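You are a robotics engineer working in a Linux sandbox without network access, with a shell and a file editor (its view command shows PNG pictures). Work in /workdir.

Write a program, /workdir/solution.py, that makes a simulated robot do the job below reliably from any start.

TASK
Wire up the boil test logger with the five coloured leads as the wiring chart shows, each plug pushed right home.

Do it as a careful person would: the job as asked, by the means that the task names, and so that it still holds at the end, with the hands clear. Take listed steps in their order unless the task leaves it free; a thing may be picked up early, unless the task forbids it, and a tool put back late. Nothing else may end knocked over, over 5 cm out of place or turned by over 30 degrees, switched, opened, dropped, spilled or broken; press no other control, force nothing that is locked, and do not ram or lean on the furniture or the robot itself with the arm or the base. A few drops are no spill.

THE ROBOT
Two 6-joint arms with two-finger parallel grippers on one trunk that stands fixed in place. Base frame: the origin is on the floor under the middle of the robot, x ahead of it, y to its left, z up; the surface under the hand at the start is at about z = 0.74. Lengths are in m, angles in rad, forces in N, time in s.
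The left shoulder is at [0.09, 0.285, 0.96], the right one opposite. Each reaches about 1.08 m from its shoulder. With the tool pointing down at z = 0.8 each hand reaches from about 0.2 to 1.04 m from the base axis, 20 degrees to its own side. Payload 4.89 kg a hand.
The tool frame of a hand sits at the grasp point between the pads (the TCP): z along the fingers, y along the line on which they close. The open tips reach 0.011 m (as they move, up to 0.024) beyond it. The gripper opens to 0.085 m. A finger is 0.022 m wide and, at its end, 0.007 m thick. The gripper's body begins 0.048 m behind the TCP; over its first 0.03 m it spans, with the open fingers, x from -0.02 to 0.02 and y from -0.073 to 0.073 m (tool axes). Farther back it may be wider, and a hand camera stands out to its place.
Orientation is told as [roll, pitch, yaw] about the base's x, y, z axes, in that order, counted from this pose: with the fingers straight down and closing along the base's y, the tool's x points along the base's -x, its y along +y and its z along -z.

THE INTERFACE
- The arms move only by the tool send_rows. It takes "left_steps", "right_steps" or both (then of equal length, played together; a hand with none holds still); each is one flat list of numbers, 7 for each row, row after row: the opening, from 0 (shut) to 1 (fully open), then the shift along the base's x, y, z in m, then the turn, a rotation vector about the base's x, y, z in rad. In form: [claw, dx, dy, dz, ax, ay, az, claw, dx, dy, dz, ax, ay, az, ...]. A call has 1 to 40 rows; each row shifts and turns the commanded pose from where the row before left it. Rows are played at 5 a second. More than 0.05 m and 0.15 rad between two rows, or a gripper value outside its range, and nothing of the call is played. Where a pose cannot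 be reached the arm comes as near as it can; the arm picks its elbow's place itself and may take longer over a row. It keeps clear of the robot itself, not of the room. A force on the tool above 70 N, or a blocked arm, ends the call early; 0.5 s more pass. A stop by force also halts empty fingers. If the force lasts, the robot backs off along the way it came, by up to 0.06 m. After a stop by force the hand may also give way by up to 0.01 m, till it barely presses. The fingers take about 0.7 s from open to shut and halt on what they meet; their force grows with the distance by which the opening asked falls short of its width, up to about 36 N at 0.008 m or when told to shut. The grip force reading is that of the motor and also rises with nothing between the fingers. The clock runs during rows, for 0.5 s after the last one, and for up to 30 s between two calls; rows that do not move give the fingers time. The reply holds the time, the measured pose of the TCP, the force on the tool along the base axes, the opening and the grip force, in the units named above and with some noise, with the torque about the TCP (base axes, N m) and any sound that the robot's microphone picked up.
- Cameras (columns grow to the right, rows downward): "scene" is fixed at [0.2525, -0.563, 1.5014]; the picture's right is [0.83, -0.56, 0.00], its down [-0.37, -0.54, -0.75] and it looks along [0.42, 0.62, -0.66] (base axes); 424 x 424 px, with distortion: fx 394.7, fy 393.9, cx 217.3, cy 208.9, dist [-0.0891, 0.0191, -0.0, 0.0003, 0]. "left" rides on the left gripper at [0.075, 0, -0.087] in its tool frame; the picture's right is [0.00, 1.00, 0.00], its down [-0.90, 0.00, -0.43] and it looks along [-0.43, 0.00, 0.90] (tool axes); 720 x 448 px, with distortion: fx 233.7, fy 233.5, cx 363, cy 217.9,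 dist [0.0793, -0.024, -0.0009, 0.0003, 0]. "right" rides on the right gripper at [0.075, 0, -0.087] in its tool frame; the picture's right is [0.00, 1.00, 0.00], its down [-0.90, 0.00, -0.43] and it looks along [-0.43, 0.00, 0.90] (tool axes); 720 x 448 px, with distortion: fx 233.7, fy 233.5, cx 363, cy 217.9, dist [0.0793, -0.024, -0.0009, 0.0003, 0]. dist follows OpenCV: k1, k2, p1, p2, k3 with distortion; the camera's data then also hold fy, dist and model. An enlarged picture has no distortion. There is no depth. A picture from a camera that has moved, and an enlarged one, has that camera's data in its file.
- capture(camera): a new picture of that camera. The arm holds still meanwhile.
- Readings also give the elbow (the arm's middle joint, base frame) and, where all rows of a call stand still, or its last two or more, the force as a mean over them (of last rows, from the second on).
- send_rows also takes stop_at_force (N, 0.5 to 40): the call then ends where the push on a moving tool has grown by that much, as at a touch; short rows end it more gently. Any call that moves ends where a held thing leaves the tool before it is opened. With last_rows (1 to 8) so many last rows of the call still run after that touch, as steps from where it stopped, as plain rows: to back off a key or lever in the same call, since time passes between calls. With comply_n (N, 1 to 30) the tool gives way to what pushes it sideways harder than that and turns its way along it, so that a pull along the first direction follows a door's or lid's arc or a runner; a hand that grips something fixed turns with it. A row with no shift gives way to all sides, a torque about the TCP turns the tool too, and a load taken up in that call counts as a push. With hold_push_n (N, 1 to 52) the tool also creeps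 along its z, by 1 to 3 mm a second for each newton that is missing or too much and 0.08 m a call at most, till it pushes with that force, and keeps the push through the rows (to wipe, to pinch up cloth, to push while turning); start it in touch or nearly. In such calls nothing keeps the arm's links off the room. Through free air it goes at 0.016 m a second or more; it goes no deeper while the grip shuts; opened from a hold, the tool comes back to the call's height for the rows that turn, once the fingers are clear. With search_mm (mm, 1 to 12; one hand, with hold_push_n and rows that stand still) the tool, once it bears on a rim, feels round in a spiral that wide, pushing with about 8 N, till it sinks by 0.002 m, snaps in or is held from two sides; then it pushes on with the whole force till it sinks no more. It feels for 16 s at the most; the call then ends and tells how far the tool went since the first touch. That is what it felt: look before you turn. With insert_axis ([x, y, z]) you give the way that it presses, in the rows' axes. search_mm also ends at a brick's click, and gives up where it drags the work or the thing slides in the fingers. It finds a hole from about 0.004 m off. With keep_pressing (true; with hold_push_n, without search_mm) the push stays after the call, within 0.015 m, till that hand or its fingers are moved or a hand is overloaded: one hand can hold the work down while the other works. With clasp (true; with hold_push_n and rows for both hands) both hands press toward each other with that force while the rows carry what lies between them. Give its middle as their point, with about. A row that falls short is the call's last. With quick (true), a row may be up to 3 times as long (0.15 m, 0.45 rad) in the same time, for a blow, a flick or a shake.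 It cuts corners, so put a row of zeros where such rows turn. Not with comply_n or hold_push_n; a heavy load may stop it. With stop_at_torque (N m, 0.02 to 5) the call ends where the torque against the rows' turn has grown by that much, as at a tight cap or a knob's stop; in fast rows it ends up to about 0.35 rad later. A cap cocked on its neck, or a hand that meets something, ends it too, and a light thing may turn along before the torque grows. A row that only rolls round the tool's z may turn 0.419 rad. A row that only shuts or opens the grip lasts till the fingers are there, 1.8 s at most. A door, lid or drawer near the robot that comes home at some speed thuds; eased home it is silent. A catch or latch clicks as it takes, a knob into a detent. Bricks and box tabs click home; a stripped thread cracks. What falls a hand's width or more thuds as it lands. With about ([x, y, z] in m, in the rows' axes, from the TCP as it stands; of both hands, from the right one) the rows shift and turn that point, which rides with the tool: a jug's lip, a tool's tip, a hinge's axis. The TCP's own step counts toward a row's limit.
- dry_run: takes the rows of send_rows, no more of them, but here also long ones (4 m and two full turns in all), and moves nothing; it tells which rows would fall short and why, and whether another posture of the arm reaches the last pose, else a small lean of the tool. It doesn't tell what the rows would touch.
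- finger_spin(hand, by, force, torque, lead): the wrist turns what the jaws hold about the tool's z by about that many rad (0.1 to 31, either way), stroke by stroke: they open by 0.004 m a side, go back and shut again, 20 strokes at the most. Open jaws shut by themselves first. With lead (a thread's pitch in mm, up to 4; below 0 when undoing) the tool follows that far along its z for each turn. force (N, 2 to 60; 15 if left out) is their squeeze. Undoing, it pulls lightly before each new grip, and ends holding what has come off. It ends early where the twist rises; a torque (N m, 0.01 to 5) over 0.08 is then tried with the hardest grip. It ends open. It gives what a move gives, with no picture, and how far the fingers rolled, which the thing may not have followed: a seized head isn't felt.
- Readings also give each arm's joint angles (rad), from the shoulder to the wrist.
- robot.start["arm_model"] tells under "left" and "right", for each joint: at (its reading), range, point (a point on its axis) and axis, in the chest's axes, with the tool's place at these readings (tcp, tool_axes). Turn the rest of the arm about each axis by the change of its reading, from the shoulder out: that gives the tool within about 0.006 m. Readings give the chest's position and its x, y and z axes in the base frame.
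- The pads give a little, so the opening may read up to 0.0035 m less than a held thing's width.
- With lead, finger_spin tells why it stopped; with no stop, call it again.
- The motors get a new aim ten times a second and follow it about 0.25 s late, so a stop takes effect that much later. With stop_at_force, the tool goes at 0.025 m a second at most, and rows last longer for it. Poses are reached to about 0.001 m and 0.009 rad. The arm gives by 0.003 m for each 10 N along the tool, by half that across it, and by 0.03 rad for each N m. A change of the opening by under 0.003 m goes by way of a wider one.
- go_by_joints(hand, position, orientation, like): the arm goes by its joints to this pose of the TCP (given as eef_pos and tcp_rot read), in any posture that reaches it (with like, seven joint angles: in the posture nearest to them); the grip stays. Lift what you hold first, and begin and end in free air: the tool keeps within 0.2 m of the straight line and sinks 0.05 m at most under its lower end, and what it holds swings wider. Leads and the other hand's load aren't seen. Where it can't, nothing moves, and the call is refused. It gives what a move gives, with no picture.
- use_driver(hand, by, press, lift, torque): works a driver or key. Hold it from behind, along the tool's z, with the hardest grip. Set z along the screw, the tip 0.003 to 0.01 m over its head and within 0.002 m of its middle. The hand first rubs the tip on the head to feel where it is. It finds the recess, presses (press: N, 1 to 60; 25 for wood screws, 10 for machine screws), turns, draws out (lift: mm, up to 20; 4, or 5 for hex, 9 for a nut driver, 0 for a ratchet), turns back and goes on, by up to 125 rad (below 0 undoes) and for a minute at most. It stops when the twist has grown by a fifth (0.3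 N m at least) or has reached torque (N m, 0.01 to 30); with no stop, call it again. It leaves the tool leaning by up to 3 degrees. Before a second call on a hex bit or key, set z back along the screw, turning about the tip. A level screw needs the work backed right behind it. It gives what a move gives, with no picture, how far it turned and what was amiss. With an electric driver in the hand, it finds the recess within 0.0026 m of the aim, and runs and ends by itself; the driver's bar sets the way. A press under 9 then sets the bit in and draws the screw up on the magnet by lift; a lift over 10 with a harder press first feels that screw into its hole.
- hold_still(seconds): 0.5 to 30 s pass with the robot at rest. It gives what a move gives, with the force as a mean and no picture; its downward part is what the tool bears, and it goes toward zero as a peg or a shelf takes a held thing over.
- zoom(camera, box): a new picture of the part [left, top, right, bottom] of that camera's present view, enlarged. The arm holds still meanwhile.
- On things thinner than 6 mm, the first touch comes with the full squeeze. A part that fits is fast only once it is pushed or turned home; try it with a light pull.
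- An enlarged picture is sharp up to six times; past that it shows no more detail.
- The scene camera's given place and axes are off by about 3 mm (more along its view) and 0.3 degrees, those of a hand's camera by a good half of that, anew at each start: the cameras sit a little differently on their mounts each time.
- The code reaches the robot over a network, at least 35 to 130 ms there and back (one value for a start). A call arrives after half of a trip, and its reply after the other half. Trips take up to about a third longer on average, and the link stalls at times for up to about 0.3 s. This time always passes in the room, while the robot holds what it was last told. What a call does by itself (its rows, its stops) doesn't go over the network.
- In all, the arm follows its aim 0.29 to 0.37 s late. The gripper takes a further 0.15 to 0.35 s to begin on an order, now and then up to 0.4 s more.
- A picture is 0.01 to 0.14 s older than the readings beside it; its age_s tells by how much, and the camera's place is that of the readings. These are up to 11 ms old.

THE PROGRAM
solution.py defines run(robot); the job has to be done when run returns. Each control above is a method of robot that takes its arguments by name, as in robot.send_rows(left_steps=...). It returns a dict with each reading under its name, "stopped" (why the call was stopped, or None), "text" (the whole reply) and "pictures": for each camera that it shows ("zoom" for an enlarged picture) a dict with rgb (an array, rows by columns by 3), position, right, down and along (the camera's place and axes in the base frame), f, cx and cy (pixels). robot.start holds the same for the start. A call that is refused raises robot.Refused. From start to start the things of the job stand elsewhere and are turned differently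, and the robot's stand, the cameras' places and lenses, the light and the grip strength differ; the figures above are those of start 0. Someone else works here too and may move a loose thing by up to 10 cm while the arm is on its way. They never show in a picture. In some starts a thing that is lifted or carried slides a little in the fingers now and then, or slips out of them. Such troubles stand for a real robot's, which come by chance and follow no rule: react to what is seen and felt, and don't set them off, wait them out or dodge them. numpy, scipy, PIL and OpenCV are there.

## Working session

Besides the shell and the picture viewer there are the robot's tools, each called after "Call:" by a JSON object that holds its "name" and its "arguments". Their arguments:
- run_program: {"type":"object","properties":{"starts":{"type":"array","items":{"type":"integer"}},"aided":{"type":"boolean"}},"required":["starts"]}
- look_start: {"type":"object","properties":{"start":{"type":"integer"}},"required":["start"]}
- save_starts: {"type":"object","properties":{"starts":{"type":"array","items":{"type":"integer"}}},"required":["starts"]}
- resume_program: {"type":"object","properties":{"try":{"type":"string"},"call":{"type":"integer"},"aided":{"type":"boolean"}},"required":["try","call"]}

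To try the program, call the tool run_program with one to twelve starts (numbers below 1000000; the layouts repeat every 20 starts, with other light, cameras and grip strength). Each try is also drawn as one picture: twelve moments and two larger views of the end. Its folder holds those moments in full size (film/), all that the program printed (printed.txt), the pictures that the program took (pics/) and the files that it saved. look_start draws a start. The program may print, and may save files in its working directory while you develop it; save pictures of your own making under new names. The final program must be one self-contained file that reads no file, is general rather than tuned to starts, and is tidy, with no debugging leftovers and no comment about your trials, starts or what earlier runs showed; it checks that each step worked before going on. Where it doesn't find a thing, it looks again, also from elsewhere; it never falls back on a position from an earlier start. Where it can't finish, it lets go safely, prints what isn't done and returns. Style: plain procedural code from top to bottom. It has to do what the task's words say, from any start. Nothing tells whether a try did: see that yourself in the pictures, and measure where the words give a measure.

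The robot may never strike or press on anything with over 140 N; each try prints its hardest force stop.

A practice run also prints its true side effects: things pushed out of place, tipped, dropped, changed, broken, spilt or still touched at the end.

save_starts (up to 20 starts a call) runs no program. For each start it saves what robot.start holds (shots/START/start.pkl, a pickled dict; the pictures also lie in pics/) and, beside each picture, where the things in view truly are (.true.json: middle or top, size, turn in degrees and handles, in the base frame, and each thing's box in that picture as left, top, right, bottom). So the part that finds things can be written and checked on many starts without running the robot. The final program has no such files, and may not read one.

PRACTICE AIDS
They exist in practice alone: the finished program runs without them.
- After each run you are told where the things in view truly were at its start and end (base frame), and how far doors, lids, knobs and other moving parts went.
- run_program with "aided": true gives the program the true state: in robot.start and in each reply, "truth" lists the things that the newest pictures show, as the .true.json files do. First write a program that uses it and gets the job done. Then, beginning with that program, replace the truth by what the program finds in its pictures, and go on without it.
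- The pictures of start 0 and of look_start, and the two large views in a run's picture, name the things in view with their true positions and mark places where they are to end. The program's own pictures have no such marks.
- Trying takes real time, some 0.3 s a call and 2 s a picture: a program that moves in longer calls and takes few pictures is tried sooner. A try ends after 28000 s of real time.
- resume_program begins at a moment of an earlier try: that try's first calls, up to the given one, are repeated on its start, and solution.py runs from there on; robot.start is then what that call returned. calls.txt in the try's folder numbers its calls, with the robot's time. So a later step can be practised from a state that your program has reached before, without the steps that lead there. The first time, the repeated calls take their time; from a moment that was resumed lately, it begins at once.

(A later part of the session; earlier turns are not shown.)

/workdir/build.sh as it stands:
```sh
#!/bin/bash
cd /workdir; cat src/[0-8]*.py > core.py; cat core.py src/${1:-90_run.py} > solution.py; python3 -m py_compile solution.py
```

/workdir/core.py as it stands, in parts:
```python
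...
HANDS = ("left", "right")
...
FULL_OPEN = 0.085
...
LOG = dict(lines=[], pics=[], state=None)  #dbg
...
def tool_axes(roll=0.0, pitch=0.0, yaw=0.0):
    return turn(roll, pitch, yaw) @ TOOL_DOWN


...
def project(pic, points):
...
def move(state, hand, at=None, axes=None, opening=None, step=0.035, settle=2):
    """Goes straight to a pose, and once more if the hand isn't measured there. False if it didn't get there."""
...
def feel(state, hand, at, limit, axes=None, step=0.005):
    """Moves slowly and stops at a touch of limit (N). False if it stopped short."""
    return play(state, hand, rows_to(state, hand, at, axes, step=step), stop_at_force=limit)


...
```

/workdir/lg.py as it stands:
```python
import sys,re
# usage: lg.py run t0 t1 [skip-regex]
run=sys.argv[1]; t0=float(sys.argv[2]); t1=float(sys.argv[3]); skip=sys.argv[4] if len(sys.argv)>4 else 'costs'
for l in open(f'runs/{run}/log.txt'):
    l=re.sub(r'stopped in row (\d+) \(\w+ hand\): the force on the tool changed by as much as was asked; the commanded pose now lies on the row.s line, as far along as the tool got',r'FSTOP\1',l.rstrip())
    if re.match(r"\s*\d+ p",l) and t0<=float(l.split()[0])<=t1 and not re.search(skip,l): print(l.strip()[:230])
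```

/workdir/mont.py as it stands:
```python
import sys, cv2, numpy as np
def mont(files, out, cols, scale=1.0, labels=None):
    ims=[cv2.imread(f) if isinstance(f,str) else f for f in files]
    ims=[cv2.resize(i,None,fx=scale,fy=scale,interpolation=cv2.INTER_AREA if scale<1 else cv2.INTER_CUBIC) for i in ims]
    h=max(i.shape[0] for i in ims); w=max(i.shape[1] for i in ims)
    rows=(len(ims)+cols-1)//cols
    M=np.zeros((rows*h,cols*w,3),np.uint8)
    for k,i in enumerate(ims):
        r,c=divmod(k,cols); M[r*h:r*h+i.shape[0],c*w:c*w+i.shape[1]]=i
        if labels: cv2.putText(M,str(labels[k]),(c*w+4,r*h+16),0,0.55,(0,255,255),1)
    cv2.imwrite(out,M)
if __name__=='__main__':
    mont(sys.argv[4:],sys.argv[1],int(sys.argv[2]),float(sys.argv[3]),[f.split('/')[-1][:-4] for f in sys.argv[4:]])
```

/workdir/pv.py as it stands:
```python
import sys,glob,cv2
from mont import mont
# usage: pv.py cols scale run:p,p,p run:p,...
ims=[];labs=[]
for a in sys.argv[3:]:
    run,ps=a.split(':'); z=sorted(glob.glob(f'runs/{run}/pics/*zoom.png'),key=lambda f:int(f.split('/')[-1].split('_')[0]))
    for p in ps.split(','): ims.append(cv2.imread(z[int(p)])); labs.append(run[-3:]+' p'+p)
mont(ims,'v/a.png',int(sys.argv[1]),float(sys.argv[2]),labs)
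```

View /workdir/runs/011_start122/film.png

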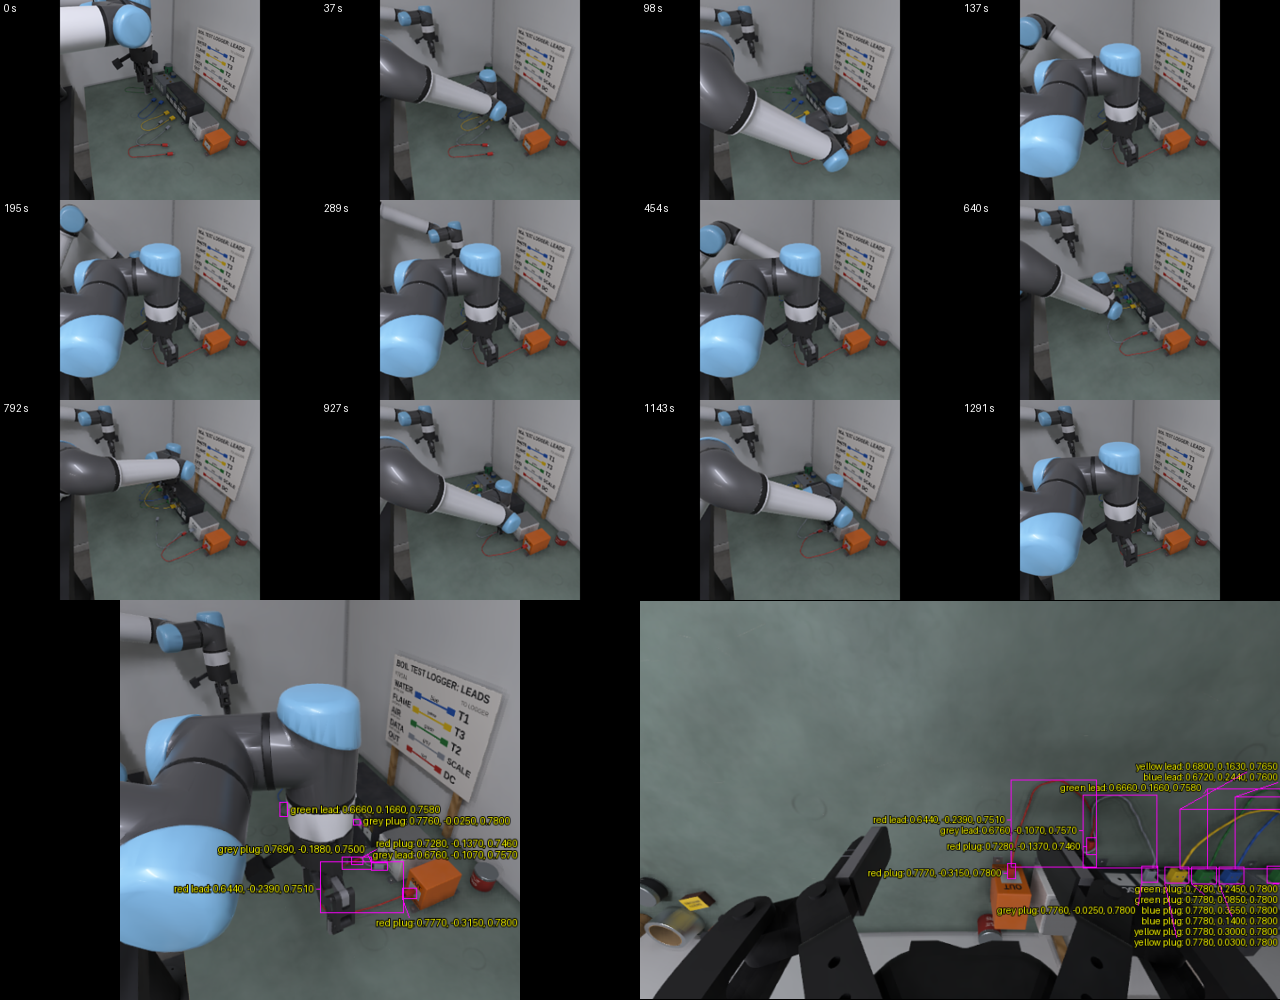

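```bash
cd /workdir && python3 lg.py 011_start122 0 10 ; python3 lg.py 011_start122 60 140 'costs|down|trimmed|holes|enter' ; echo ...; python3 lg.py 011_start122 440 1300 'costs|down|trimmed|holes|enter'
```

```text
0 p-1 panel at [ 0.787  0.03  -0.003], likeness 0.84
65 p3 survey right [('gre', -109, -123, 30, 0.98), ('gre', -129, -65, 30, 0.97), ('red', -178, -234, -30, 1.01), ('red', -176, -291, -15, 1.0)]
68 p4 MOVE OUT [-176.3, -291.8, -33.5] -18 0.61
68 p4 grasp 0.25 0.002  None
73 p5 hover [-0.2, -0.7, 0.1] -0.007 1.0
84 p5 width 0.0126 [ 0.3 -0.5  0. ]
84 p6 gripped [0.4, 1.2, 0.0] 0.86 free [-1.1, 0.0, 1.0] 0.031 0.77
98 p6 carry True None 0.0126 [-0.3  0.  -0.4]
100 p7 in hand [1.1, -0.0, -0.3] slide 0.4 tilt 0.01 0.98
110 p7 push 20 10.6 of 0.01 [-1.  -0.7 -0.3] True
110 p8 gap OUT [-1.0, -0.4, 0.0] 0.93
120 p10 survey right [('gre', -129, -65, 30, 0.99), ('gre', -109, -123, 30, 0.96), ('red', -156, -176, 8, 1.0)]
130 p11 MOVE T1 [-51.4, 109.2, -33.4] 35 0.58
130 p11 grasp 0.25 0.002  None
136 p12 hover [-0.7, 0.3, 0.1] 0.002 1.0
...
444 p49 carry True None 0.0249 [ 0.   0.4 -0.5]
447 p50 in hand [0.6, 0.3, 0.3] slide 0.7 tilt 0.018 0.98
450 p51 in hand [0.1, 0.3, -0.3] slide 0.3 tilt 0.003 1.0
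461 p51 push 20 14.5 of 0.014 [-2.6 -2.5  1.8] True
461 p52 gap T3 [-0.8, 0.1, 0.0] 0.99
465 p52 survey left []
474 p53 not there
481 p55 survey right [('gre', -129, -25, 38, 0.96), ('gre', -108, -125, 30, 0.95), ('red', -156, -174, 15, 1.01)]
484 p56 MOVE DATA [-108.9, -124.5, -34.9] 33 1.0
484 p56 grasp 0.25 0.002  None
489 p57 hover [-0.2, 0.1, 0.0] 0.003 1.0
499 p57 width 0.0173 [0.4 1.6 0.5]
499 p58 gripped [0.3, 0.8, -0.0] 0.97 free [1.7, 0.1, -1.5] -0.01 0.95
512 p58 carry True None 0.0173 [-1.  -0.9 -0.1]
514 p59 in hand [-0.3, 0.1, 0.1] slide 0.2 tilt 0.006 0.92
525 p59 push 20 10.8 of 0.009 [-4.3 -0.3  0.8] True
525 p60 gap DATA [-0.8, 0.3, 0.0] 0.82
536 p62 survey right [('gre', -140, -38, 60, 0.96), ('red', -63, -235, 0, 0.93)]
539 p63 MOVE DC [-65.0, -235.8, -33.5] -2 0.57
539 p63 grasp 0.15 0.002 crowded [0.0, -6.0, 0.0]
544 p64 hover [0.2, -0.7, 0.0] -0.002 0.84
557 p64 blocked above [-0.8, -0.2, -8.8]
557 p64 width None [-0.4 -1.3  0. ]
566 p66 survey right [('gre', -139, -38, 60, 0.96), ('red', -56, -219, 8, 0.84)]
570 p67 MOVE DC [-57.9, -219.3, -33.5] 9 0.84
570 p67 grasp 0.15 0.002 crowded [-9.0, -12.0, 0.0]
574 p68 hover [-0.3, 0.1, -0.0] -0.012 0.41
587 p68 blocked above [0.4, -0.2, -7.1]
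587 p68 width None [-0.1 -1.   0.8]
596 p70 survey right [('gre', -139, -39, 60, 0.95), ('red', -41, -208, 8, 0.86)]
599 p71 MOVE SCALE [-138.9, -38.8, -34.9] 63 1.0
599 p71 grasp 0.25 0.002  None
605 p72 hover [-0.8, 0.9, -0.0] -0.007 1.0
615 p72 width 0.0172 [ 0.2 -0.7  0. ]
615 p73 gripped [0.5, 1.6, -0.0] 0.85 free [-0.6, 0.0, 0.5] 0.018 0.86
626 p73 carry True None 0.0172 [ 0.1  0.1 -0.9]
629 p74 in hand [0.5, -0.3, -0.8] slide 0.5 tilt 0.014 0.83
629 p74 cable share 0.11
632 p74 LAY DOWN None 0.0172
640 p74 carry True None 0.0172 [-0.8  0.2 -0.5]
653 p76 survey right [('gre', -140, -36, 38, 0.94), ('red', -43, -206, 0, 0.85)]
656 p77 MOVE DC [-43.5, -205.6, -33.5] -1 0.6
656 p77 drag 29.0 0.0 [-0.1, -9.0, 0.0] [-55.3, -19.6, 0.0] 0.01
677 p77 pinched 0.0
687 p77 dragged or blocked
693 p79 survey right [('gre', -141, -36, 53, 0.94), ('red', -39, -200, 0, 0.9)]
696 p80 MOVE SCALE [-140.7, -37.4, -34.9] 49 0.97
696 p80 grasp 0.25 0.002  None
701 p81 hover [-0.3, 0.0, 0.0] -0.013 1.0
712 p81 width 0.0168 [-0.8  0.3  0.3]
712 p82 gripped [0.3, 0.2, -0.0] 0.82 free [0.5, 0.0, -0.4] 0.012 0.78
724 p82 carry True None 0.0173 [-0.9  1.  -0.5]
726 p83 in hand [1.5, 0.9, -1.4] slide 0.9 tilt 0.003 0.86
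729 p84 in hand [1.0, -0.0, -0.9] slide 0.1 tilt 0.013 0.92
729 p84 cable share 0.08
732 p84 LAY DOWN None 0.017
740 p84 carry True None 0.017 [ 0.  -0.1 -0.3]
753 p86 survey right [('gre', -139, -30, 45, 0.96), ('red', -39, -201, 0, 0.86)]
756 p87 MOVE DC [-39.2, -200.2, -33.5] 0 0.72
756 p87 drag 29.0 0.0 [-0.1, -12.0, 0.0] [-55.1, -19.9, 0.0] 0.0
775 p87 pinched 0.0035
778 p87 drag stopped FSTOP6
783 p87 dragged or blocked
788 p89 survey right [('gre', -136, -35, 53, 0.95), ('red', -46, -204, 23, 0.85)]
792 p90 MOVE SCALE [-137.7, -34.5, -34.9] 57 1.0
792 p90 grasp 0.25 0.002  None
797 p91 hover [-0.5, 0.2, 0.0] -0.007 1.0
808 p91 width 0.0173 [-0.5 -0.4 -0.2]
808 p92 gripped [-0.1, 0.2, -0.0] 0.79 free [-0.8, -0.1, 0.9] 0.039 0.83
820 p92 carry True None 0.0173 [ 0.6 -0.1 -1. ]
822 p93 in hand [2.1, 0.3, -1.7] slide 0.3 tilt 0.011 0.89
832 p93 push 20 10.5 of 0.009 [-2.5 -0.4  2. ] True
832 p94 gap SCALE [0.2, -0.3, -0.0] 0.64
842 p96 survey right [('red', -44, -203, 8, 0.84)]
846 p97 MOVE DC [-43.3, -201.8, -33.5] 6 0.6
846 p97 drag 29.0 0.0 [0.6, -6.0, 0.0] [-53.0, -20.8, -0.0] -0.11
868 p97 dragged or blocked
874 p99 survey right [('red', -34, -198, -7, 0.86)]
876 p100 MOVE DC [-35.0, -197.4, -33.5] -10 0.68
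876 p100 drag 29.0 0.0 [-5.0, -11.3, 0.0] [-58.3, -14.9, 0.0] 0.17
896 p100 pinched 0.004
900 p100 drag stopped FSTOP7
904 p100 dragged or blocked
909 p102 survey right [('red', -41, -198, 0, 0.84)]
912 p103 MOVE DC [-43.4, -197.9, -33.5] -2 0.63
912 p103 drag 29.0 0.0 [-0.3, -9.0, 0.0] [-55.7, -19.0, 0.0] 0.03
934 p103 pinched 0.0
944 p103 dragged or blocked
950 p105 survey right [('red', -68, -201, -7, 0.97)]
952 p106 MOVE DC [-68.8, -201.0, -33.5] -7 0.62
952 p106 grasp 0.15 0.002 crowded [0.0, -6.0, 0.0]
957 p107 hover [-0.1, -0.1, 0.1] 0.004 1.0
969 p107 blocked above [-0.2, -0.7, -7.8]
969 p107 width None [0.  0.1 0.2]
978 p109 survey right [('red', -55, -180, 0, 0.87)]
987 p110 gap WATER [-0.3, -0.6, -0.0] 1.0
989 p111 gap FLAME [-0.0, 0.1, -0.0] 1.0
991 p112 gap AIR [-0.2, -0.6, 0.0] 1.0
993 p113 gap T1 [-0.0, -0.1, -0.0] 1.0
995 p114 gap T2 [-0.0, 0.1, 0.0] 1.0
997 p115 gap T3 [-0.0, -0.3, -0.0] 1.0
1006 p116 gap SCALE [-1.0, -0.2, 0.0] 0.96
1009 p117 gap DATA [-0.3, -2.2, -0.0] 0.4
1011 p118 gap OUT [-1.0, -0.5, -0.0] 1.0
1011 p118 AMISS DATA None
1011 p118 survey left []
1044 p126 survey right [('gre', 0, -230, -15, 0.63), ('red', -55, -178, 0, 0.9)]
1047 p127 MOVE DATA [-4.3, -221.1, -35.0] -10 0.42
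1047 p127 drag 29.0 0.0 [0.0, 0.0, 0.0] [-54.8, 4.9, 0.0] 0.18
1053 p127 blocked above [0.0, -0.3, -26.2]
1057 p127 dragged or blocked
1089 p135 survey right [('gre', -1, -231, -15, 0.67), ('red', -56, -180, 0, 0.9)]
1093 p136 MOVE DATA [-5.2, -218.9, -35.0] -8 0.43
1093 p136 drag 29.0 0.0 [0.0, 0.0, 0.0] [-54.8, 4.1, 0.0] 0.15
1099 p136 blocked above [1.3, -0.4, -24.4]
1103 p136 dragged or blocked
1135 p144 survey right [('gre', -4, -233, -15, 0.72), ('red', -56, -179, 0, 0.86)]
1139 p145 MOVE DATA [-7.3, -222.1, -35.0] -6 0.45
1139 p145 drag 29.0 0.0 [0.0, 0.0, 0.0] [-54.9, 3.0, 0.0] 0.11
1154 p145 dragged or blocked
1159 p147 survey right [('gre', -19, -219, -30, 0.96), ('red', -60, -166, 8, 0.85)]
1163 p148 MOVE DATA [-19.7, -218.1, -35.0] -30 0.56
1163 p148 grasp 0.4 0.005  None
1169 p149 hover [5.1, -1.5, 0.0] 0.101 0.48
1178 p149 width 0.01 [ 0.5 -0.2 -0.3]
1189 p151 survey right [('gre', -18, -218, -30, 0.96), ('red', -60, -168, 8, 0.85)]
1192 p152 MOVE DATA [-18.2, -217.0, -35.0] -28 0.79
1192 p152 grasp 0.4 0.005  None
1198 p153 hover [0.6, 0.1, 0.0] 0.027 0.4
1206 p155 survey right [('gre', -18, -218, -30, 0.93), ('red', -60, -168, 8, 0.85)]
1209 p156 MOVE DATA [-17.7, -217.4, -35.0] -27 0.79
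1209 p156 grasp 0.4 0.005  None
1215 p157 hover [0.1, 0.2, -0.0] 0.004 0.38
1222 p159 survey right [('gre', -18, -218, -30, 0.94), ('red', -60, -168, 8, 0.83)]
1226 p160 MOVE DATA [-17.8, -217.3, -35.0] -28 0.8
1226 p160 grasp 0.4 0.005  None
1231 p161 hover [0.3, -0.1, -0.0] -0.001 0.37
1239 p163 survey right [('gre', -18, -218, -30, 0.94), ('red', -60, -168, 8, 0.84)]
1242 p164 MOVE DATA [-17.5, -217.5, -35.0] -28 0.79
1242 p164 grasp 0.4 0.005  None
1248 p165 hover [-0.3, 0.2, -0.0] -0.002 0.37
1256 p167 survey right [('gre', -18, -218, -30, 0.94), ('red', -60, -168, 8, 0.83)]
1265 p168 gap WATER [-0.5, -0.3, -0.0] 1.0
1267 p169 gap FLAME [-0.1, -0.1, -0.0] 1.0
1269 p170 gap AIR [-0.1, -0.5, 0.0] 1.0
1271 p171 gap T1 [-0.2, -0.1, -0.0] 1.0
1273 p172 gap T2 [-0.3, 0.0, 0.0] 1.0
1275 p173 gap T3 [-0.2, -0.4, -0.0] 1.0
1284 p174 gap SCALE [-1.2, -0.5, 0.0] 0.95
1287 p175 gap OUT [-1.2, -0.4, -0.0] 1.0
```

```bash
cd /workdir && python3 pv.py 3 0.75 011_start122:54,56,63,64,67,68,74,77,84,106,117,127
```

```text
(no output)
```

View /workdir/v/a.png

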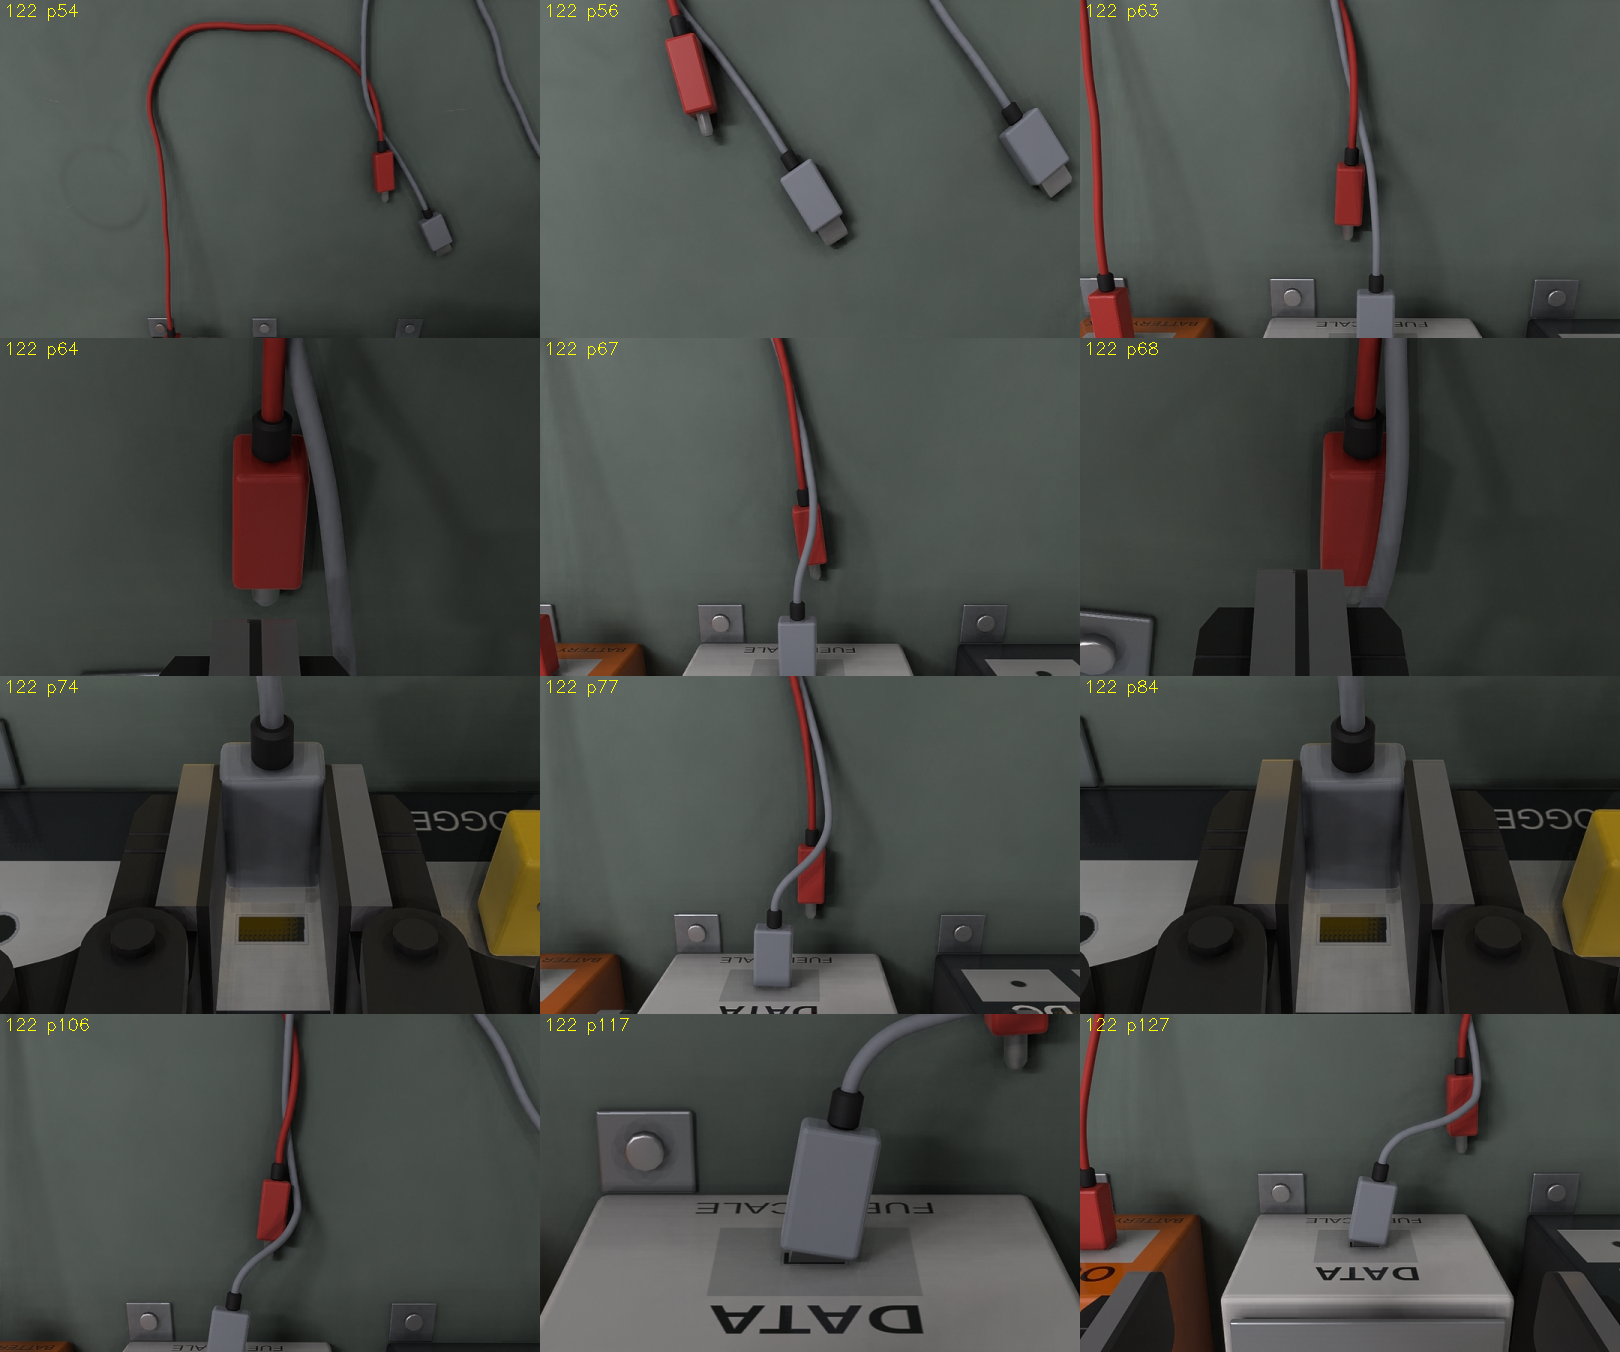

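```bash
cd /workdir && echo 127; grep -n -A9 "MOVE T2" runs/011_start127/log.txt | cut -c1-170; grep -A14 "MOVE T2" runs/011_start127/log.txt | tail -5| cut -c1-170; grep "gap T2" runs/011_start127/log.txt; echo 138; python3 lg.py 011_start138 380 740 'costs|down|holes'
```

```text
127
115:  459 p51 MOVE T2 [-85.5, 244.1, -33.5] -24 0.64
116-  459 p51 grasp 0.25 0.002  None
117-  464 p52 hover [0.1, 0.0, 0.1] 0.002 1.0
118-  472 p52 down [0.1, -0.1, -0.3] [ 0.3 -0.5 -0.1]
119-  474 p52 width 0.0247 [ 0.2 -0.3  0.8]
120-  474 p53 gripped [0.2, 0.6, 0.0] 0.98 free [0.5, 0.0, -0.5] -0.02 0.96
121-  490 p53 carry True None 0.0247 [ 0.6 -0.1 -0.5]
122-  493 p54 in hand [0.8, -0.0, -0.4] slide 0.2 tilt 0.033 1.0
123-  493 p54 holes 2 [-0.0, 0.0, 0.2]
124-  498 p54 trimmed 1.0 [ 0.003  0.004 -0.001]
  500 p54 enter True 4.1 [-2.5 -1.8  1.9]
  503 p54 push 20 14.5 of 0.014 [-2.3  0.1  1. ] True
  503 p55 gap T2 [-0.5, 0.0, 0.0] 1.0
  514 p57 survey left [('yel', -54, 45, -7, 0.89), ('gre', -54, 296, 0, 0.85)]
  514 p57 costs [('FLAME', 1.75), ('AIR', 0.97)]
  503 p55 gap T2 [-0.5, 0.0, 0.0] 1.0
  638 p74 gap T2 [0.0, -1.1, 0.0] 1.0
138
389 p41 survey left [('blu', -79, 220, 22, 0.95), ('yel', -116, 27, 0, 0.97), ('yel', -111, -34, 0, 0.93), ('gre', -51, 356, 45, 0.82)]
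393 p41 off [-4.4, 5.7, 1.7] [-0.    -0.011 -0.002] [ 0.845 -0.003  0.897]
394 p41 off [-4.6, 5.9, 1.9] [-0.    -0.01  -0.002] [ 0.845 -0.003  0.897]
394 p42 MOVE T3 [-112.0, -30.1, -33.4] 5 0.7
394 p42 grasp 0.25 0.002  None
398 p43 hover [-0.2, -0.8, 0.1] -0.01 1.0
406 p43 width 0.0248 [ 0.7  0.7 -0.3]
406 p44 gripped [0.0, 0.8, -0.0] 0.98 free [-0.1, -0.0, 0.2] 0.018 0.97
417 p44 carry True None 0.0248 [ 0.8  0.1 -0.4]
419 p45 in hand [0.9, 0.1, -0.8] slide 0.2 tilt 0.003 0.99
424 p45 trimmed 0.5 [-0.002 -0.002  0.002]
426 p45 enter True 4.2 [-3.4 -0.3  0.4]
429 p45 push 20 14.5 of 0.014 [-3.   0.8  1.9] True
429 p46 gap T3 [-0.6, -0.2, 0.0] 0.98
440 p48 survey left [('blu', -79, 220, 22, 0.95), ('yel', -116, 26, 0, 0.97), ('gre', -51, 356, 45, 0.79)]
450 p49 MOVE SCALE [-70.5, -139.4, -35.0] 0 0.98
450 p49 grasp 0.15 0.002 crowded [3.0, -3.0, 0.0]
455 p50 hover [-0.5, 0.1, 0.0] 0.0 0.91
470 p50 width 0.0167 [0.  0.  0.1]
470 p51 gripped [0.3, 1.2, -0.0] 0.74 free [1.2, -0.1, -1.2] -0.0 0.77
482 p51 carry True None 0.0167 [0.6 0.7 0.1]
485 p52 in hand [0.9, -0.2, -0.0] slide 0.7 tilt 0.014 0.89
488 p53 in hand [0.8, -0.1, -1.6] slide 0.6 tilt 0.028 0.89
490 p53 trimmed 0.3 [-0.002  0.004  0.003]
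492 p53 enter True 4.2 [-4.6 -0.8  0.7]
495 p53 push 20 11.2 of 0.009 [-2.8 -0.1 -0.6] True
495 p54 gap SCALE [-0.4, -0.5, 0.0] 0.7
500 p54 survey right []
509 p55 MOVE WATER [-79.1, 218.7, -33.5] 18 0.58
509 p55 grasp 0.25 0.002  None
514 p56 hover [-0.8, 0.4, 0.1] 0.003 1.0
523 p56 width 0.025 [-0.3  0.1 -0.2]
523 p57 gripped [0.3, 1.0, -0.0] 1.0 free [0.2, 0.0, -0.1] 0.004 1.0
536 p57 carry True None 0.025 [ 0.4 -0.6 -0.5]
538 p58 in hand [0.4, -0.1, -0.7] slide 0.3 tilt 0.007 0.99
543 p58 trimmed 0.7 [-0.003 -0.005 -0.001]
545 p58 enter True 5.1 [-4.   0.7  0.1]
548 p58 push 20 14.7 of 0.014 [-0.5 -0.9 -0.2] True
548 p59 gap WATER [-0.6, -0.3, -0.0] 0.98
558 p61 survey left [('yel', -116, 27, 0, 0.96), ('gre', -55, 346, 45, 0.8)]
562 p62 MOVE AIR [-57.5, 346.6, -33.4] 49 0.91
562 p62 drag 30.0 0.0 [-0.0, 0.0, 0.0] [-50.0, -23.0, 0.0] -0.86
581 p62 pinched 0.0069
591 p62 dragged or blocked
597 p64 survey left [('yel', -116, 27, 0, 0.94), ('gre', -94, 315, 37, 0.86)]
600 p65 MOVE FLAME [-116.7, 28.6, -33.5] 4 0.63
600 p65 grasp 0.25 0.002  None
605 p66 hover [-0.6, 0.4, 0.1] 0.004 1.0
614 p66 width 0.0252 [-0.5 -0.1 -0.2]
614 p67 gripped [0.0, 0.3, -0.0] 0.97 free [-0.1, -0.0, 0.1] 0.018 0.98
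632 p67 carry True None 0.0248 [ 0.3 -1.4 -0.3]
634 p68 in hand [0.9, 0.6, -0.9] slide 0.6 tilt 0.003 1.0
639 p68 trimmed 0.5 [ 0.004 -0.005  0.001]
641 p68 enter True 4.2 [-3.  -0.4  1.1]
644 p68 push 20 14.2 of 0.014 [-2.  -0.1  2.1] True
644 p69 gap FLAME [0.1, 0.0, 0.0] 1.0
654 p71 survey left [('gre', -94, 315, 37, 0.88)]
657 p72 MOVE AIR [-94.1, 313.6, -33.4] 35 0.7
657 p72 grasp 0.15 0.002 crowded [0.0, 0.0, 0.0]
663 p73 hover [-0.6, 0.5, 0.1] 0.004 1.0
680 p73 width 0.025 [-0.7  0.3  1. ]
680 p74 gripped [-0.4, 0.9, -0.1] 0.99 free [0.9, -0.1, -1.0] -0.001 0.99
692 p74 carry True None 0.025 [0.  0.3 0.5]
693 p75 in hand [0.3, 0.3, -0.0] slide 0.3 tilt 0.013 1.0
697 p75 trimmed 0.2 [ 0.002 -0.002  0.   ]
699 p75 enter True 4.4 [-3.2 -1.1  0.7]
702 p75 push 20 14.3 of 0.014 [-0.6  0.2 -0.6] True
702 p76 gap AIR [-0.3, -0.3, 0.1] 1.0
706 p76 survey left []
708 p77 gap WATER [-0.6, -0.1, -0.0] 1.0
710 p78 gap FLAME [-0.5, -0.0, -0.0] 1.0
712 p79 gap AIR [-0.5, -0.3, 0.0] 1.0
714 p80 gap T1 [-0.4, -0.0, -0.0] 1.0
716 p81 gap T2 [-0.3, 0.1, 0.0] 1.0
718 p82 gap T3 [-0.6, -0.4, -0.0] 1.0
728 p83 gap SCALE [-1.8, -0.4, 0.0] 1.0
730 p84 gap DC [-1.7, -1.0, -0.0] 1.0
732 p85 gap DATA [-1.9, -0.3, 0.0] 1.0
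734 p86 gap OUT [-1.3, -1.3, -0.0] 1.0
```

```bash
cd /workdir && python3 pv.py 3 0.75 011_start127:54,55,57,74 011_start138:84,86,31,32,62; python3 lg.py 011_start138 60 330 'costs|down|holes|enter|trimmed|hover|width' | head -60
```

```text
66 p3 survey right [('gre', -19, -163, -23, 1.0), ('gre', -41, -219, -23, 0.97), ('red', -64, -289, 30, 0.96), ('red', -33, -341, 30, 0.93)]
75 p4 MOVE T1 [-60.5, 161.5, -33.5] 18 0.53
75 p4 grasp 0.25 0.002  None
89 p6 gripped [-0.5, 0.5, -0.0] 0.91 free [-0.3, -0.0, 0.3] 0.013 0.94
99 p6 carry True None 0.0247 [-0.6  0.  -0.1]
101 p7 in hand [0.3, -0.1, -0.4] slide 0.1 tilt 0.017 0.95
111 p7 push 20 14.0 of 0.014 [-2.5  0.1  1.7] True
111 p8 gap T1 [-0.5, 0.2, -0.0] 0.86
122 p10 survey left [('blu', -78, 217, 15, 0.95), ('yel', -116, 26, 0, 0.95), ('yel', -111, -33, 0, 0.93), ('gre', -45, 299, 0, 0.86), ('gre', -51, 361, 7, 0.85)]
132 p11 MOVE OUT [-33.9, -340.4, -33.5] 33 0.81
132 p11 grasp 0.25 0.002 crowded [0.0, 0.0, 0.0]
154 p13 gripped [-0.0, 0.9, 0.0] 0.97 free [-1.8, 0.1, 1.6] 0.037 0.89
164 p13 carry True None 0.013 [ 0.   0.  -0.7]
166 p14 in hand [0.3, 0.4, 0.2] slide 0.5 tilt 0.02 0.85
176 p14 push 20 11.2 of 0.01 [-2.4 -1.9  0.3] True
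176 p15 gap OUT [-0.3, 0.3, -0.0] 0.97
186 p17 survey right [('gre', -19, -164, -23, 0.99), ('gre', -41, -219, -23, 0.97), ('red', -64, -289, 22, 0.97)]
190 p18 MOVE DATA [-42.2, -218.2, -35.0] -22 0.59
190 p18 grasp 0.25 0.002  None
204 p20 gripped [-0.0, 1.0, -0.0] 0.8 free [1.1, 0.1, -1.0] -0.013 0.78
214 p20 carry True None 0.017 [ 0.7  0.1 -0.2]
217 p21 in hand [0.7, -0.4, -0.4] slide 0.5 tilt 0.015 0.92
227 p21 push 20 10.0 of 0.009 [-3.7  0.  -0.1] True
227 p22 gap DATA [-0.9, -0.3, 0.0] 0.68
237 p24 survey right [('gre', -19, -164, -23, 1.0), ('red', -64, -289, 22, 0.99)]
241 p25 MOVE DC [-65.1, -288.6, -33.5] 24 0.61
241 p25 grasp 0.25 0.002  None
254 p27 gripped [0.1, 0.6, 0.0] 0.98 free [-1.4, 0.0, 1.4] 0.048 0.94
270 p27 carry True None 0.013 [ 0.7 -0.2 -0.5]
273 p28 in hand [0.6, 0.6, -0.5] slide 0.6 tilt 0.004 0.94
282 p28 push 20 11.0 of 0.01 [-1.3 -0.7 -0.9] True
282 p29 gap DC [-0.5, -0.0, -0.0] 0.97
292 p31 survey right [('gre', -19, -164, -23, 1.0)]
295 p32 MOVE SCALE [-20.2, -162.4, -35.0] -22 0.72
295 p32 drag 29.0 0.15 [0.0, 0.0, 0.0] [-54.0, 10.4, 0.0] 0.38
315 p32 pinched 0.0009
325 p32 dragged or blocked
330 p34 survey right [('gre', -69, -140, 0, 0.91)]
```

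View /workdir/v/a.png

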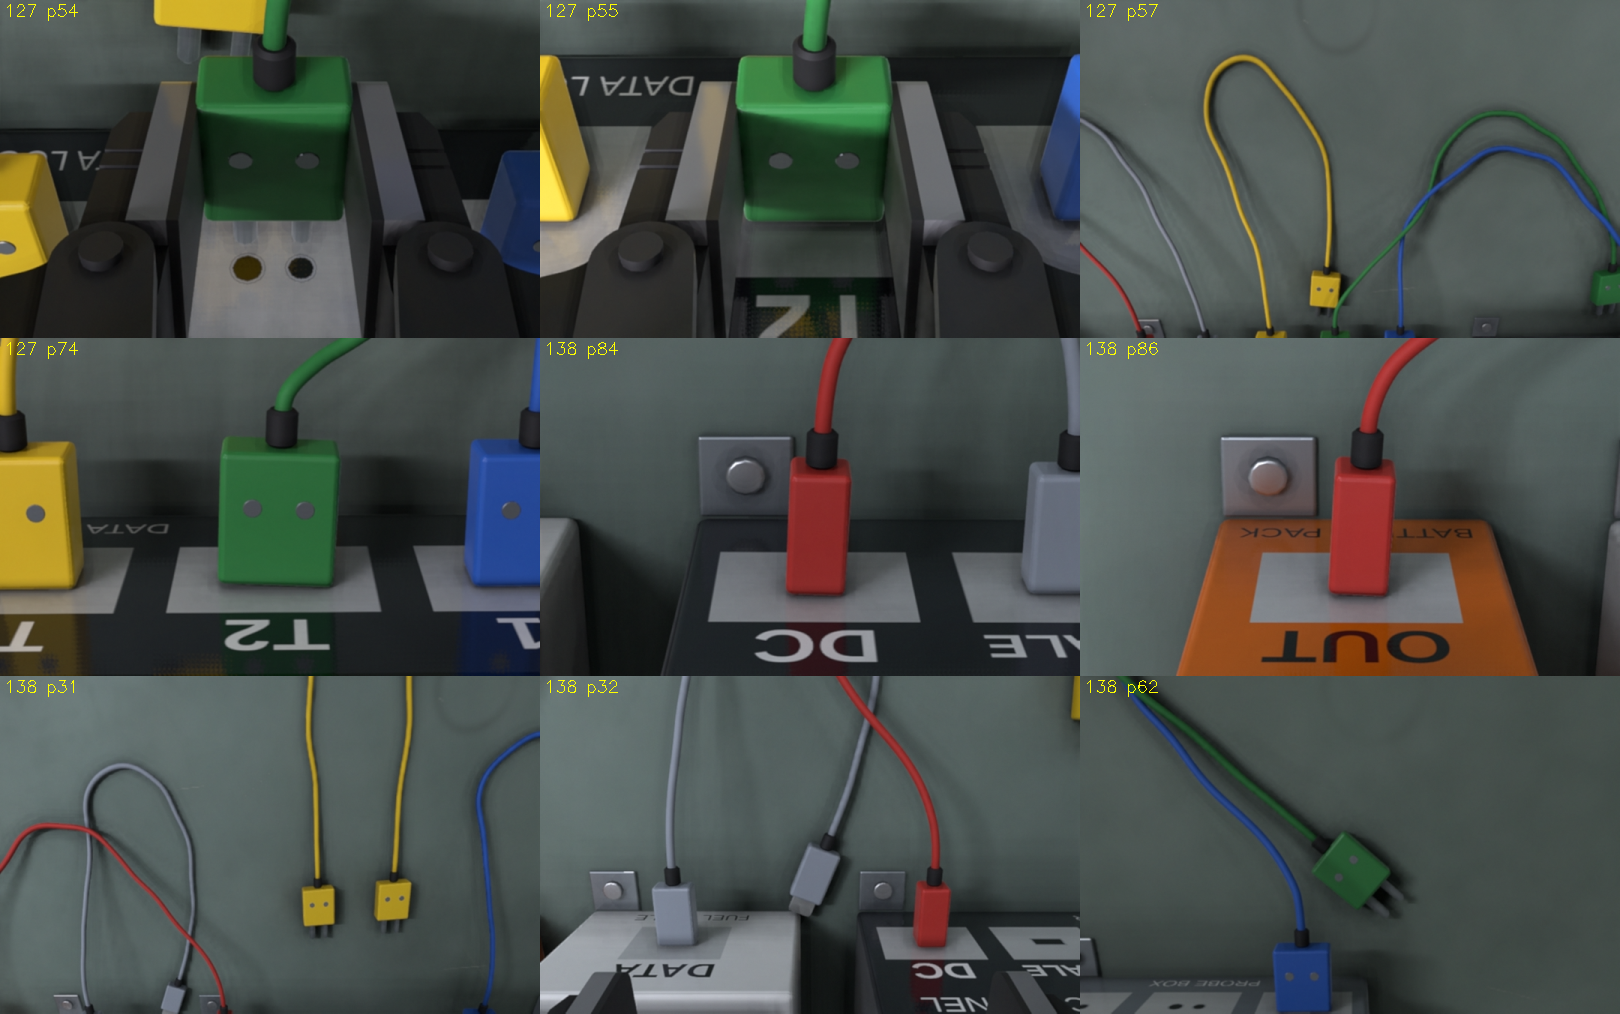

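```bash
cd /workdir && ls runs/011_start122; awk '{print}' runs/011_start122/calls.txt | sed -n '1,3p'; grep -nE " (54[0-9]|55[0-9])\.[0-9]" runs/011_start122/calls.txt | cut -c1-220 | head -20; cat src/91_aided.py | head -30
```

```text
calls.txt
film
film.png
log.txt
pics
pics.pkl
printed.txt
solution.py
1 2.1 s send_rows
2 5.1 s send_rows
3 8.3 s send_rows
294:294 542.1 s send_rows
295:295 544.1 s send_rows
296:296 544.2 s zoom
297:297 546.6 s send_rows
298:298 547.9 s send_rows
299:299 549.1 s send_rows
300:300 550.3 s send_rows
301:301 551.7 s send_rows
302:302 552.9 s send_rows
303:303 555.3 s send_rows
304:304 556.6 s send_rows
305:305 558.4 s send_rows

import json
LOG = []
def snap(state, hand, tag):
    r = state["robot"].capture(camera=hand)
    p = r["pictures"][hand]
    LOG.append(dict(tag=tag, hand=hand, position=list(map(float, p["position"])), truth=r.get("truth"), mount=list(state["mount"][hand]), origin=list(state["origin"]), yaw=state["yaw"]))
    json.dump(LOG, open("log.json", "w"))
    return r["truth"]

def true_plugs(truth, colour):
    out = []
    things = truth["things"] if isinstance(truth, dict) else truth
    for t in things:
        if t["name"] == colour + " plug":
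            h = np.radians(t["yaw"] + 90)
            k = PLUGS[colour]
            at = np.array(t["centre"]) - (k["pin"] - BOOT_LENGTH) / 2 * np.array([np.cos(h), np.sin(h), 0])
            out.append(dict(at=at, yaw=h, tilt=t["tilt"]))
    return out

LEAN = 0.25
def run(robot):
    state = new_state(robot)
    if not survey_panel(state):
        print("no panel"); return
    for colour in ("green", "blue", "yellow", "grey", "red"):
        hand = "left" if PLUGS[colour] is THERMO else "right"
        k = PLUGS[colour]
        todo = list(WIRING[colour])
```

```bash
cd /workdir && cat > src/93_exp.py <<'EOF'

def run(robot):
    robot.start = dict(robot.hold_still(seconds=0.5), pictures={h: robot.capture(camera=h)["pictures"][h] for h in HANDS}) if False else robot.start
    r = robot.hold_still(seconds=0.5)
    state = dict(robot=robot, reading=r, aim={h: dict(at=np.array(r[h + "_eef_pos"]), axes=tool_axes(*r[h + "_tcp_rot"]), opening=0.0 if h == "right" else FULL_OPEN) for h in HANDS})
    LOG["state"] = state
    move(state, "left", [0.66, 0.15, 0.95], tool_axes(0, -0.55, -1.3))
    move(state, "left", [0.67, 0.0, 0.85])
    def shot():
        p = robot.capture(camera="left")["pictures"]["left"]
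        u, v = project(p, np.array([0.73, -0.205, 0.77]))
        rr = robot.zoom(camera="left", box=[int(u - 75), int(v - 47), int(u + 75), int(v + 47)])
        print(rr["right_eef_pos"], rr["right_force"], [(t["name"], np.round(t["centre"], 3).tolist(), t["tilt"]) for t in rr["truth"]["things"] if "red plug" in t["name"]] if isinstance(rr["truth"], dict) else [(t["name"], np.round(t["centre"], 3).tolist(), t["tilt"]) for t in rr["truth"] if "red plug" in t["name"]])
    shot()
    for k in range(3):
        at = state["aim"]["right"]["at"]
        print(feel(state, "right", at - [0, 0, 0.012], 5), state["reading"]["right_force"])
        shot()
EOF
./build.sh 93_exp.py
```

```text
(no output)
```

Call:
{"name": "resume_program", "arguments": {"try": "011_start122", "call": 296, "aided": true}}

```text
start 122: the program crashed; ended at 552 s after 5 calls; force stops 0; side effects: none; picture: runs/012_start122/film.png
truly, at the start (base frame, m): green lead middle [0.618, 0.374, 0.743]; green plug middle [0.736, 0.336, 0.746], turned -122.0 degrees; green plug middle [0.704, 0.285, 0.746], turned -122.0 degrees; blue lead middle [0.625, 0.097, 0.743]; blue plug middle [0.706, 0.19, 0.746], turned -55.0 degrees; blue plug middle [0.74, 0.141, 0.746], turned -55.0 degrees; yellow lead middle [0.619, -0.026, 0.744]; yellow plug middle [0.73, 0.024, 0.746], turned -79.0 degrees; yellow plug middle [0.741, -0.035, 0.746], turned -79.0 degrees; grey lead middle [0.562, -0.111, 0.744]; grey plug middle [0.661, -0.037, 0.745], turned -64.0 degrees; grey plug middle [0.68, -0.095, 0.745], turned -64.0 degrees; red lead middle [0.503, -0.193, 0.743]; red plug middle [0.612, -0.204, 0.746], turned -118.0 degrees; red plug middle [0.613, -0.263, 0.746], turned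 -109.0 degrees
truly, at the end (base frame, m): green lead middle [0.666, 0.166, 0.758]; green plug middle [0.778, 0.085, 0.78], turned -90.0 degrees; yellow lead middle [0.68, 0.163, 0.765]; yellow plug middle [0.778, 0.03, 0.78], turned -91.0 degrees; grey lead middle [0.631, -0.161, 0.749]; grey plug middle [0.65, -0.008, 0.745], turned -31.0 degrees; grey plug middle [0.777, -0.195, 0.78], turned -90.0 degrees; red lead middle [0.64, -0.277, 0.752]; red plug middle [0.724, -0.207, 0.749], turned -93.0 degrees; red plug middle [0.777, -0.315, 0.78], turned -90.0 degrees; tin of split pins middle [0.995, -0.35, 0.766], turned -104.0 degrees
Traceback (most recent call last):
  File "solution.py", line 1130, in run
    shot()
    ~~~~^^
  File "solution.py", line 1129, in shot
    print(rr["right_eef_pos"], rr["right_force"], [(t["name"], np.round(t["centre"], 3).tolist(), t["tilt"]) for t in rr["truth"]["things"] if "red plug" in t["name"]] if isinstance(rr["truth"], dict) else [(t["name"], np.round(t["centre"], 3).tolist(), t["tilt"]) for t in rr["truth"] if "red plug" in t["name"]])
          ~~^^^^^^^^^^^^^^^^^
KeyError: 'right_eef_pos'
```

```bash
cd /workdir && python3 - <<'EOF'
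s=open('src/93_exp.py').read()
a=s.index('        print(rr["right_eef_pos"]'); b=s.index('\n',a)
s=s[:a]+'        tr = rr.get("truth") or []\n        tr = tr["things"] if isinstance(tr, dict) else tr\n        print(state["reading"]["right_eef_pos"], [(np.round(t["centre"], 3).tolist(), t["tilt"]) for t in tr if "red plug" in t["name"]])'+s[b:]
open('src/93_exp.py','w').write(s)
EOF
./build.sh 93_exp.py
```

```text
(no output)
```

Call:
{"name": "resume_program", "arguments": {"try": "011_start122", "call": 302, "aided": true}}

```text
start 122: the program ran to its end; ended at 565 s after 14 calls; force stops 0; side effects: red test lead a is still touched; grey test lead is still touched; picture: runs/013_start122/film.png
truly, at the start (base frame, m): green lead middle [0.618, 0.374, 0.743]; green plug middle [0.736, 0.336, 0.746], turned -122.0 degrees; green plug middle [0.704, 0.285, 0.746], turned -122.0 degrees; blue lead middle [0.625, 0.097, 0.743]; blue plug middle [0.706, 0.19, 0.746], turned -55.0 degrees; blue plug middle [0.74, 0.141, 0.746], turned -55.0 degrees; yellow lead middle [0.619, -0.026, 0.744]; yellow plug middle [0.73, 0.024, 0.746], turned -79.0 degrees; yellow plug middle [0.741, -0.035, 0.746], turned -79.0 degrees; grey lead middle [0.562, -0.111, 0.744]; grey plug middle [0.661, -0.037, 0.745], turned -64.0 degrees; grey plug middle [0.68, -0.095, 0.745], turned -64.0 degrees; red lead middle [0.503, -0.193, 0.743]; red plug middle [0.612, -0.204, 0.746], turned -118.0 degrees; red plug middle [0.613, -0.263, 0.746], turned -109.0 degrees
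truly, at the end (base frame, m): green lead middle [0.666, 0.166, 0.758]; green plug middle [0.778, 0.085, 0.78], turned -90.0 degrees; blue lead middle [0.672, 0.244, 0.76]; yellow lead middle [0.68, 0.163, 0.765]; yellow plug middle [0.778, 0.03, 0.78], turned -91.0 degrees; grey lead middle [0.634, -0.159, 0.747]; grey plug middle [0.65, -0.009, 0.745], turned -31.0 degrees; grey plug middle [0.776, -0.195, 0.78], turned -90.0 degrees; red lead middle [0.641, -0.272, 0.751]; red plug middle [0.728, -0.202, 0.746], turned -97.0 degrees; red plug middle [0.777, -0.315, 0.78], turned -90.0 degrees; tin of split pins middle [0.995, -0.35, 0.766], turned -104.0 degrees
[0.7201, -0.205, 0.7792] [([0.728, -0.202, 0.747], 88), ([0.777, -0.315, 0.78], 90)]
False [-0.1, -0.1, 1.5]
[0.7202, -0.2047, 0.778] [([0.728, -0.202, 0.746], 90), ([0.777, -0.315, 0.78], 90)]
False [1.0, -0.3, 1.0]
[0.7202, -0.2047, 0.778] [([0.728, -0.202, 0.746], 90), ([0.777, -0.315, 0.78], 90)]
False [-0.4, -0.3, 0.9]
[0.7201, -0.2047, 0.778] [([0.728, -0.202, 0.746], 90), ([0.777, -0.315, 0.78], 90)]
```

```bash
cd /workdir && python3 pv.py 2 0.9 013_start122:0,1
```

```text
(no output)
```

View /workdir/v/a.png

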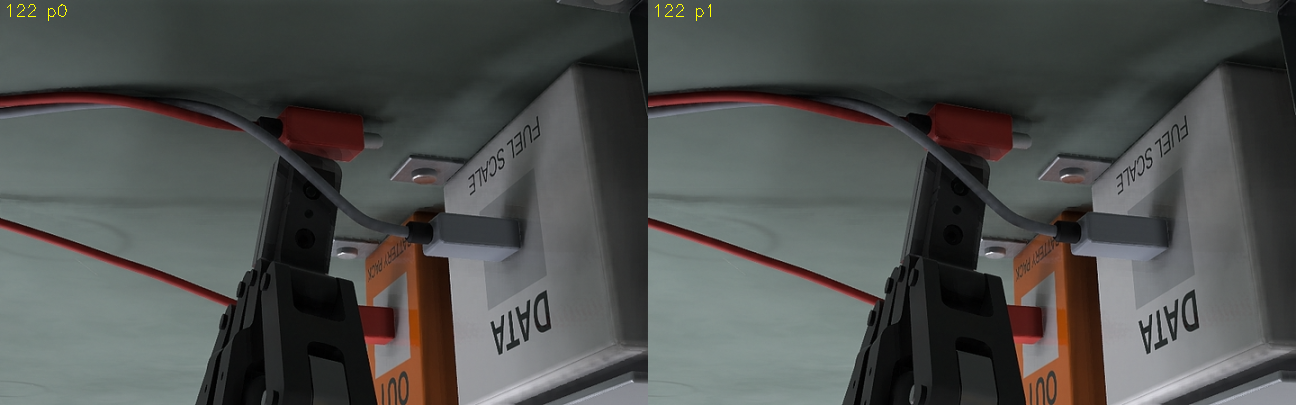

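```bash
cd /workdir && grep MOVE runs/011_start127/log.txt | cut -c1-80; python3 pv.py 3 0.72 011_start127:0,1,49,50,56,57,62,63,64 
```

```text
   69 p4 MOVE OUT [-63.9, -254.0, -33.5] 13 0.58
  128 p11 MOVE T1 [-97.6, 94.9, -33.5] -10 0.6
  181 p18 MOVE T3 [-62.3, -14.6, -33.5] -6 0.56
  240 p25 MOVE SCALE [-98.1, -63.7, -34.9] -13 0.68
  295 p32 MOVE DC [-76.8, -197.0, -33.5] 16 0.62
  344 p39 MOVE DATA [-111.8, -122.5, -34.9] -14 1.0
  402 p44 MOVE WATER [-87.1, 155.2, -33.5] -9 0.57
  459 p51 MOVE T2 [-85.5, 244.1, -33.5] -24 0.64
  517 p58 MOVE AIR [-56.1, 299.1, -33.5] 10 0.68
  574 p65 MOVE FLAME [-55.3, 44.8, -33.5] -7 0.62
```

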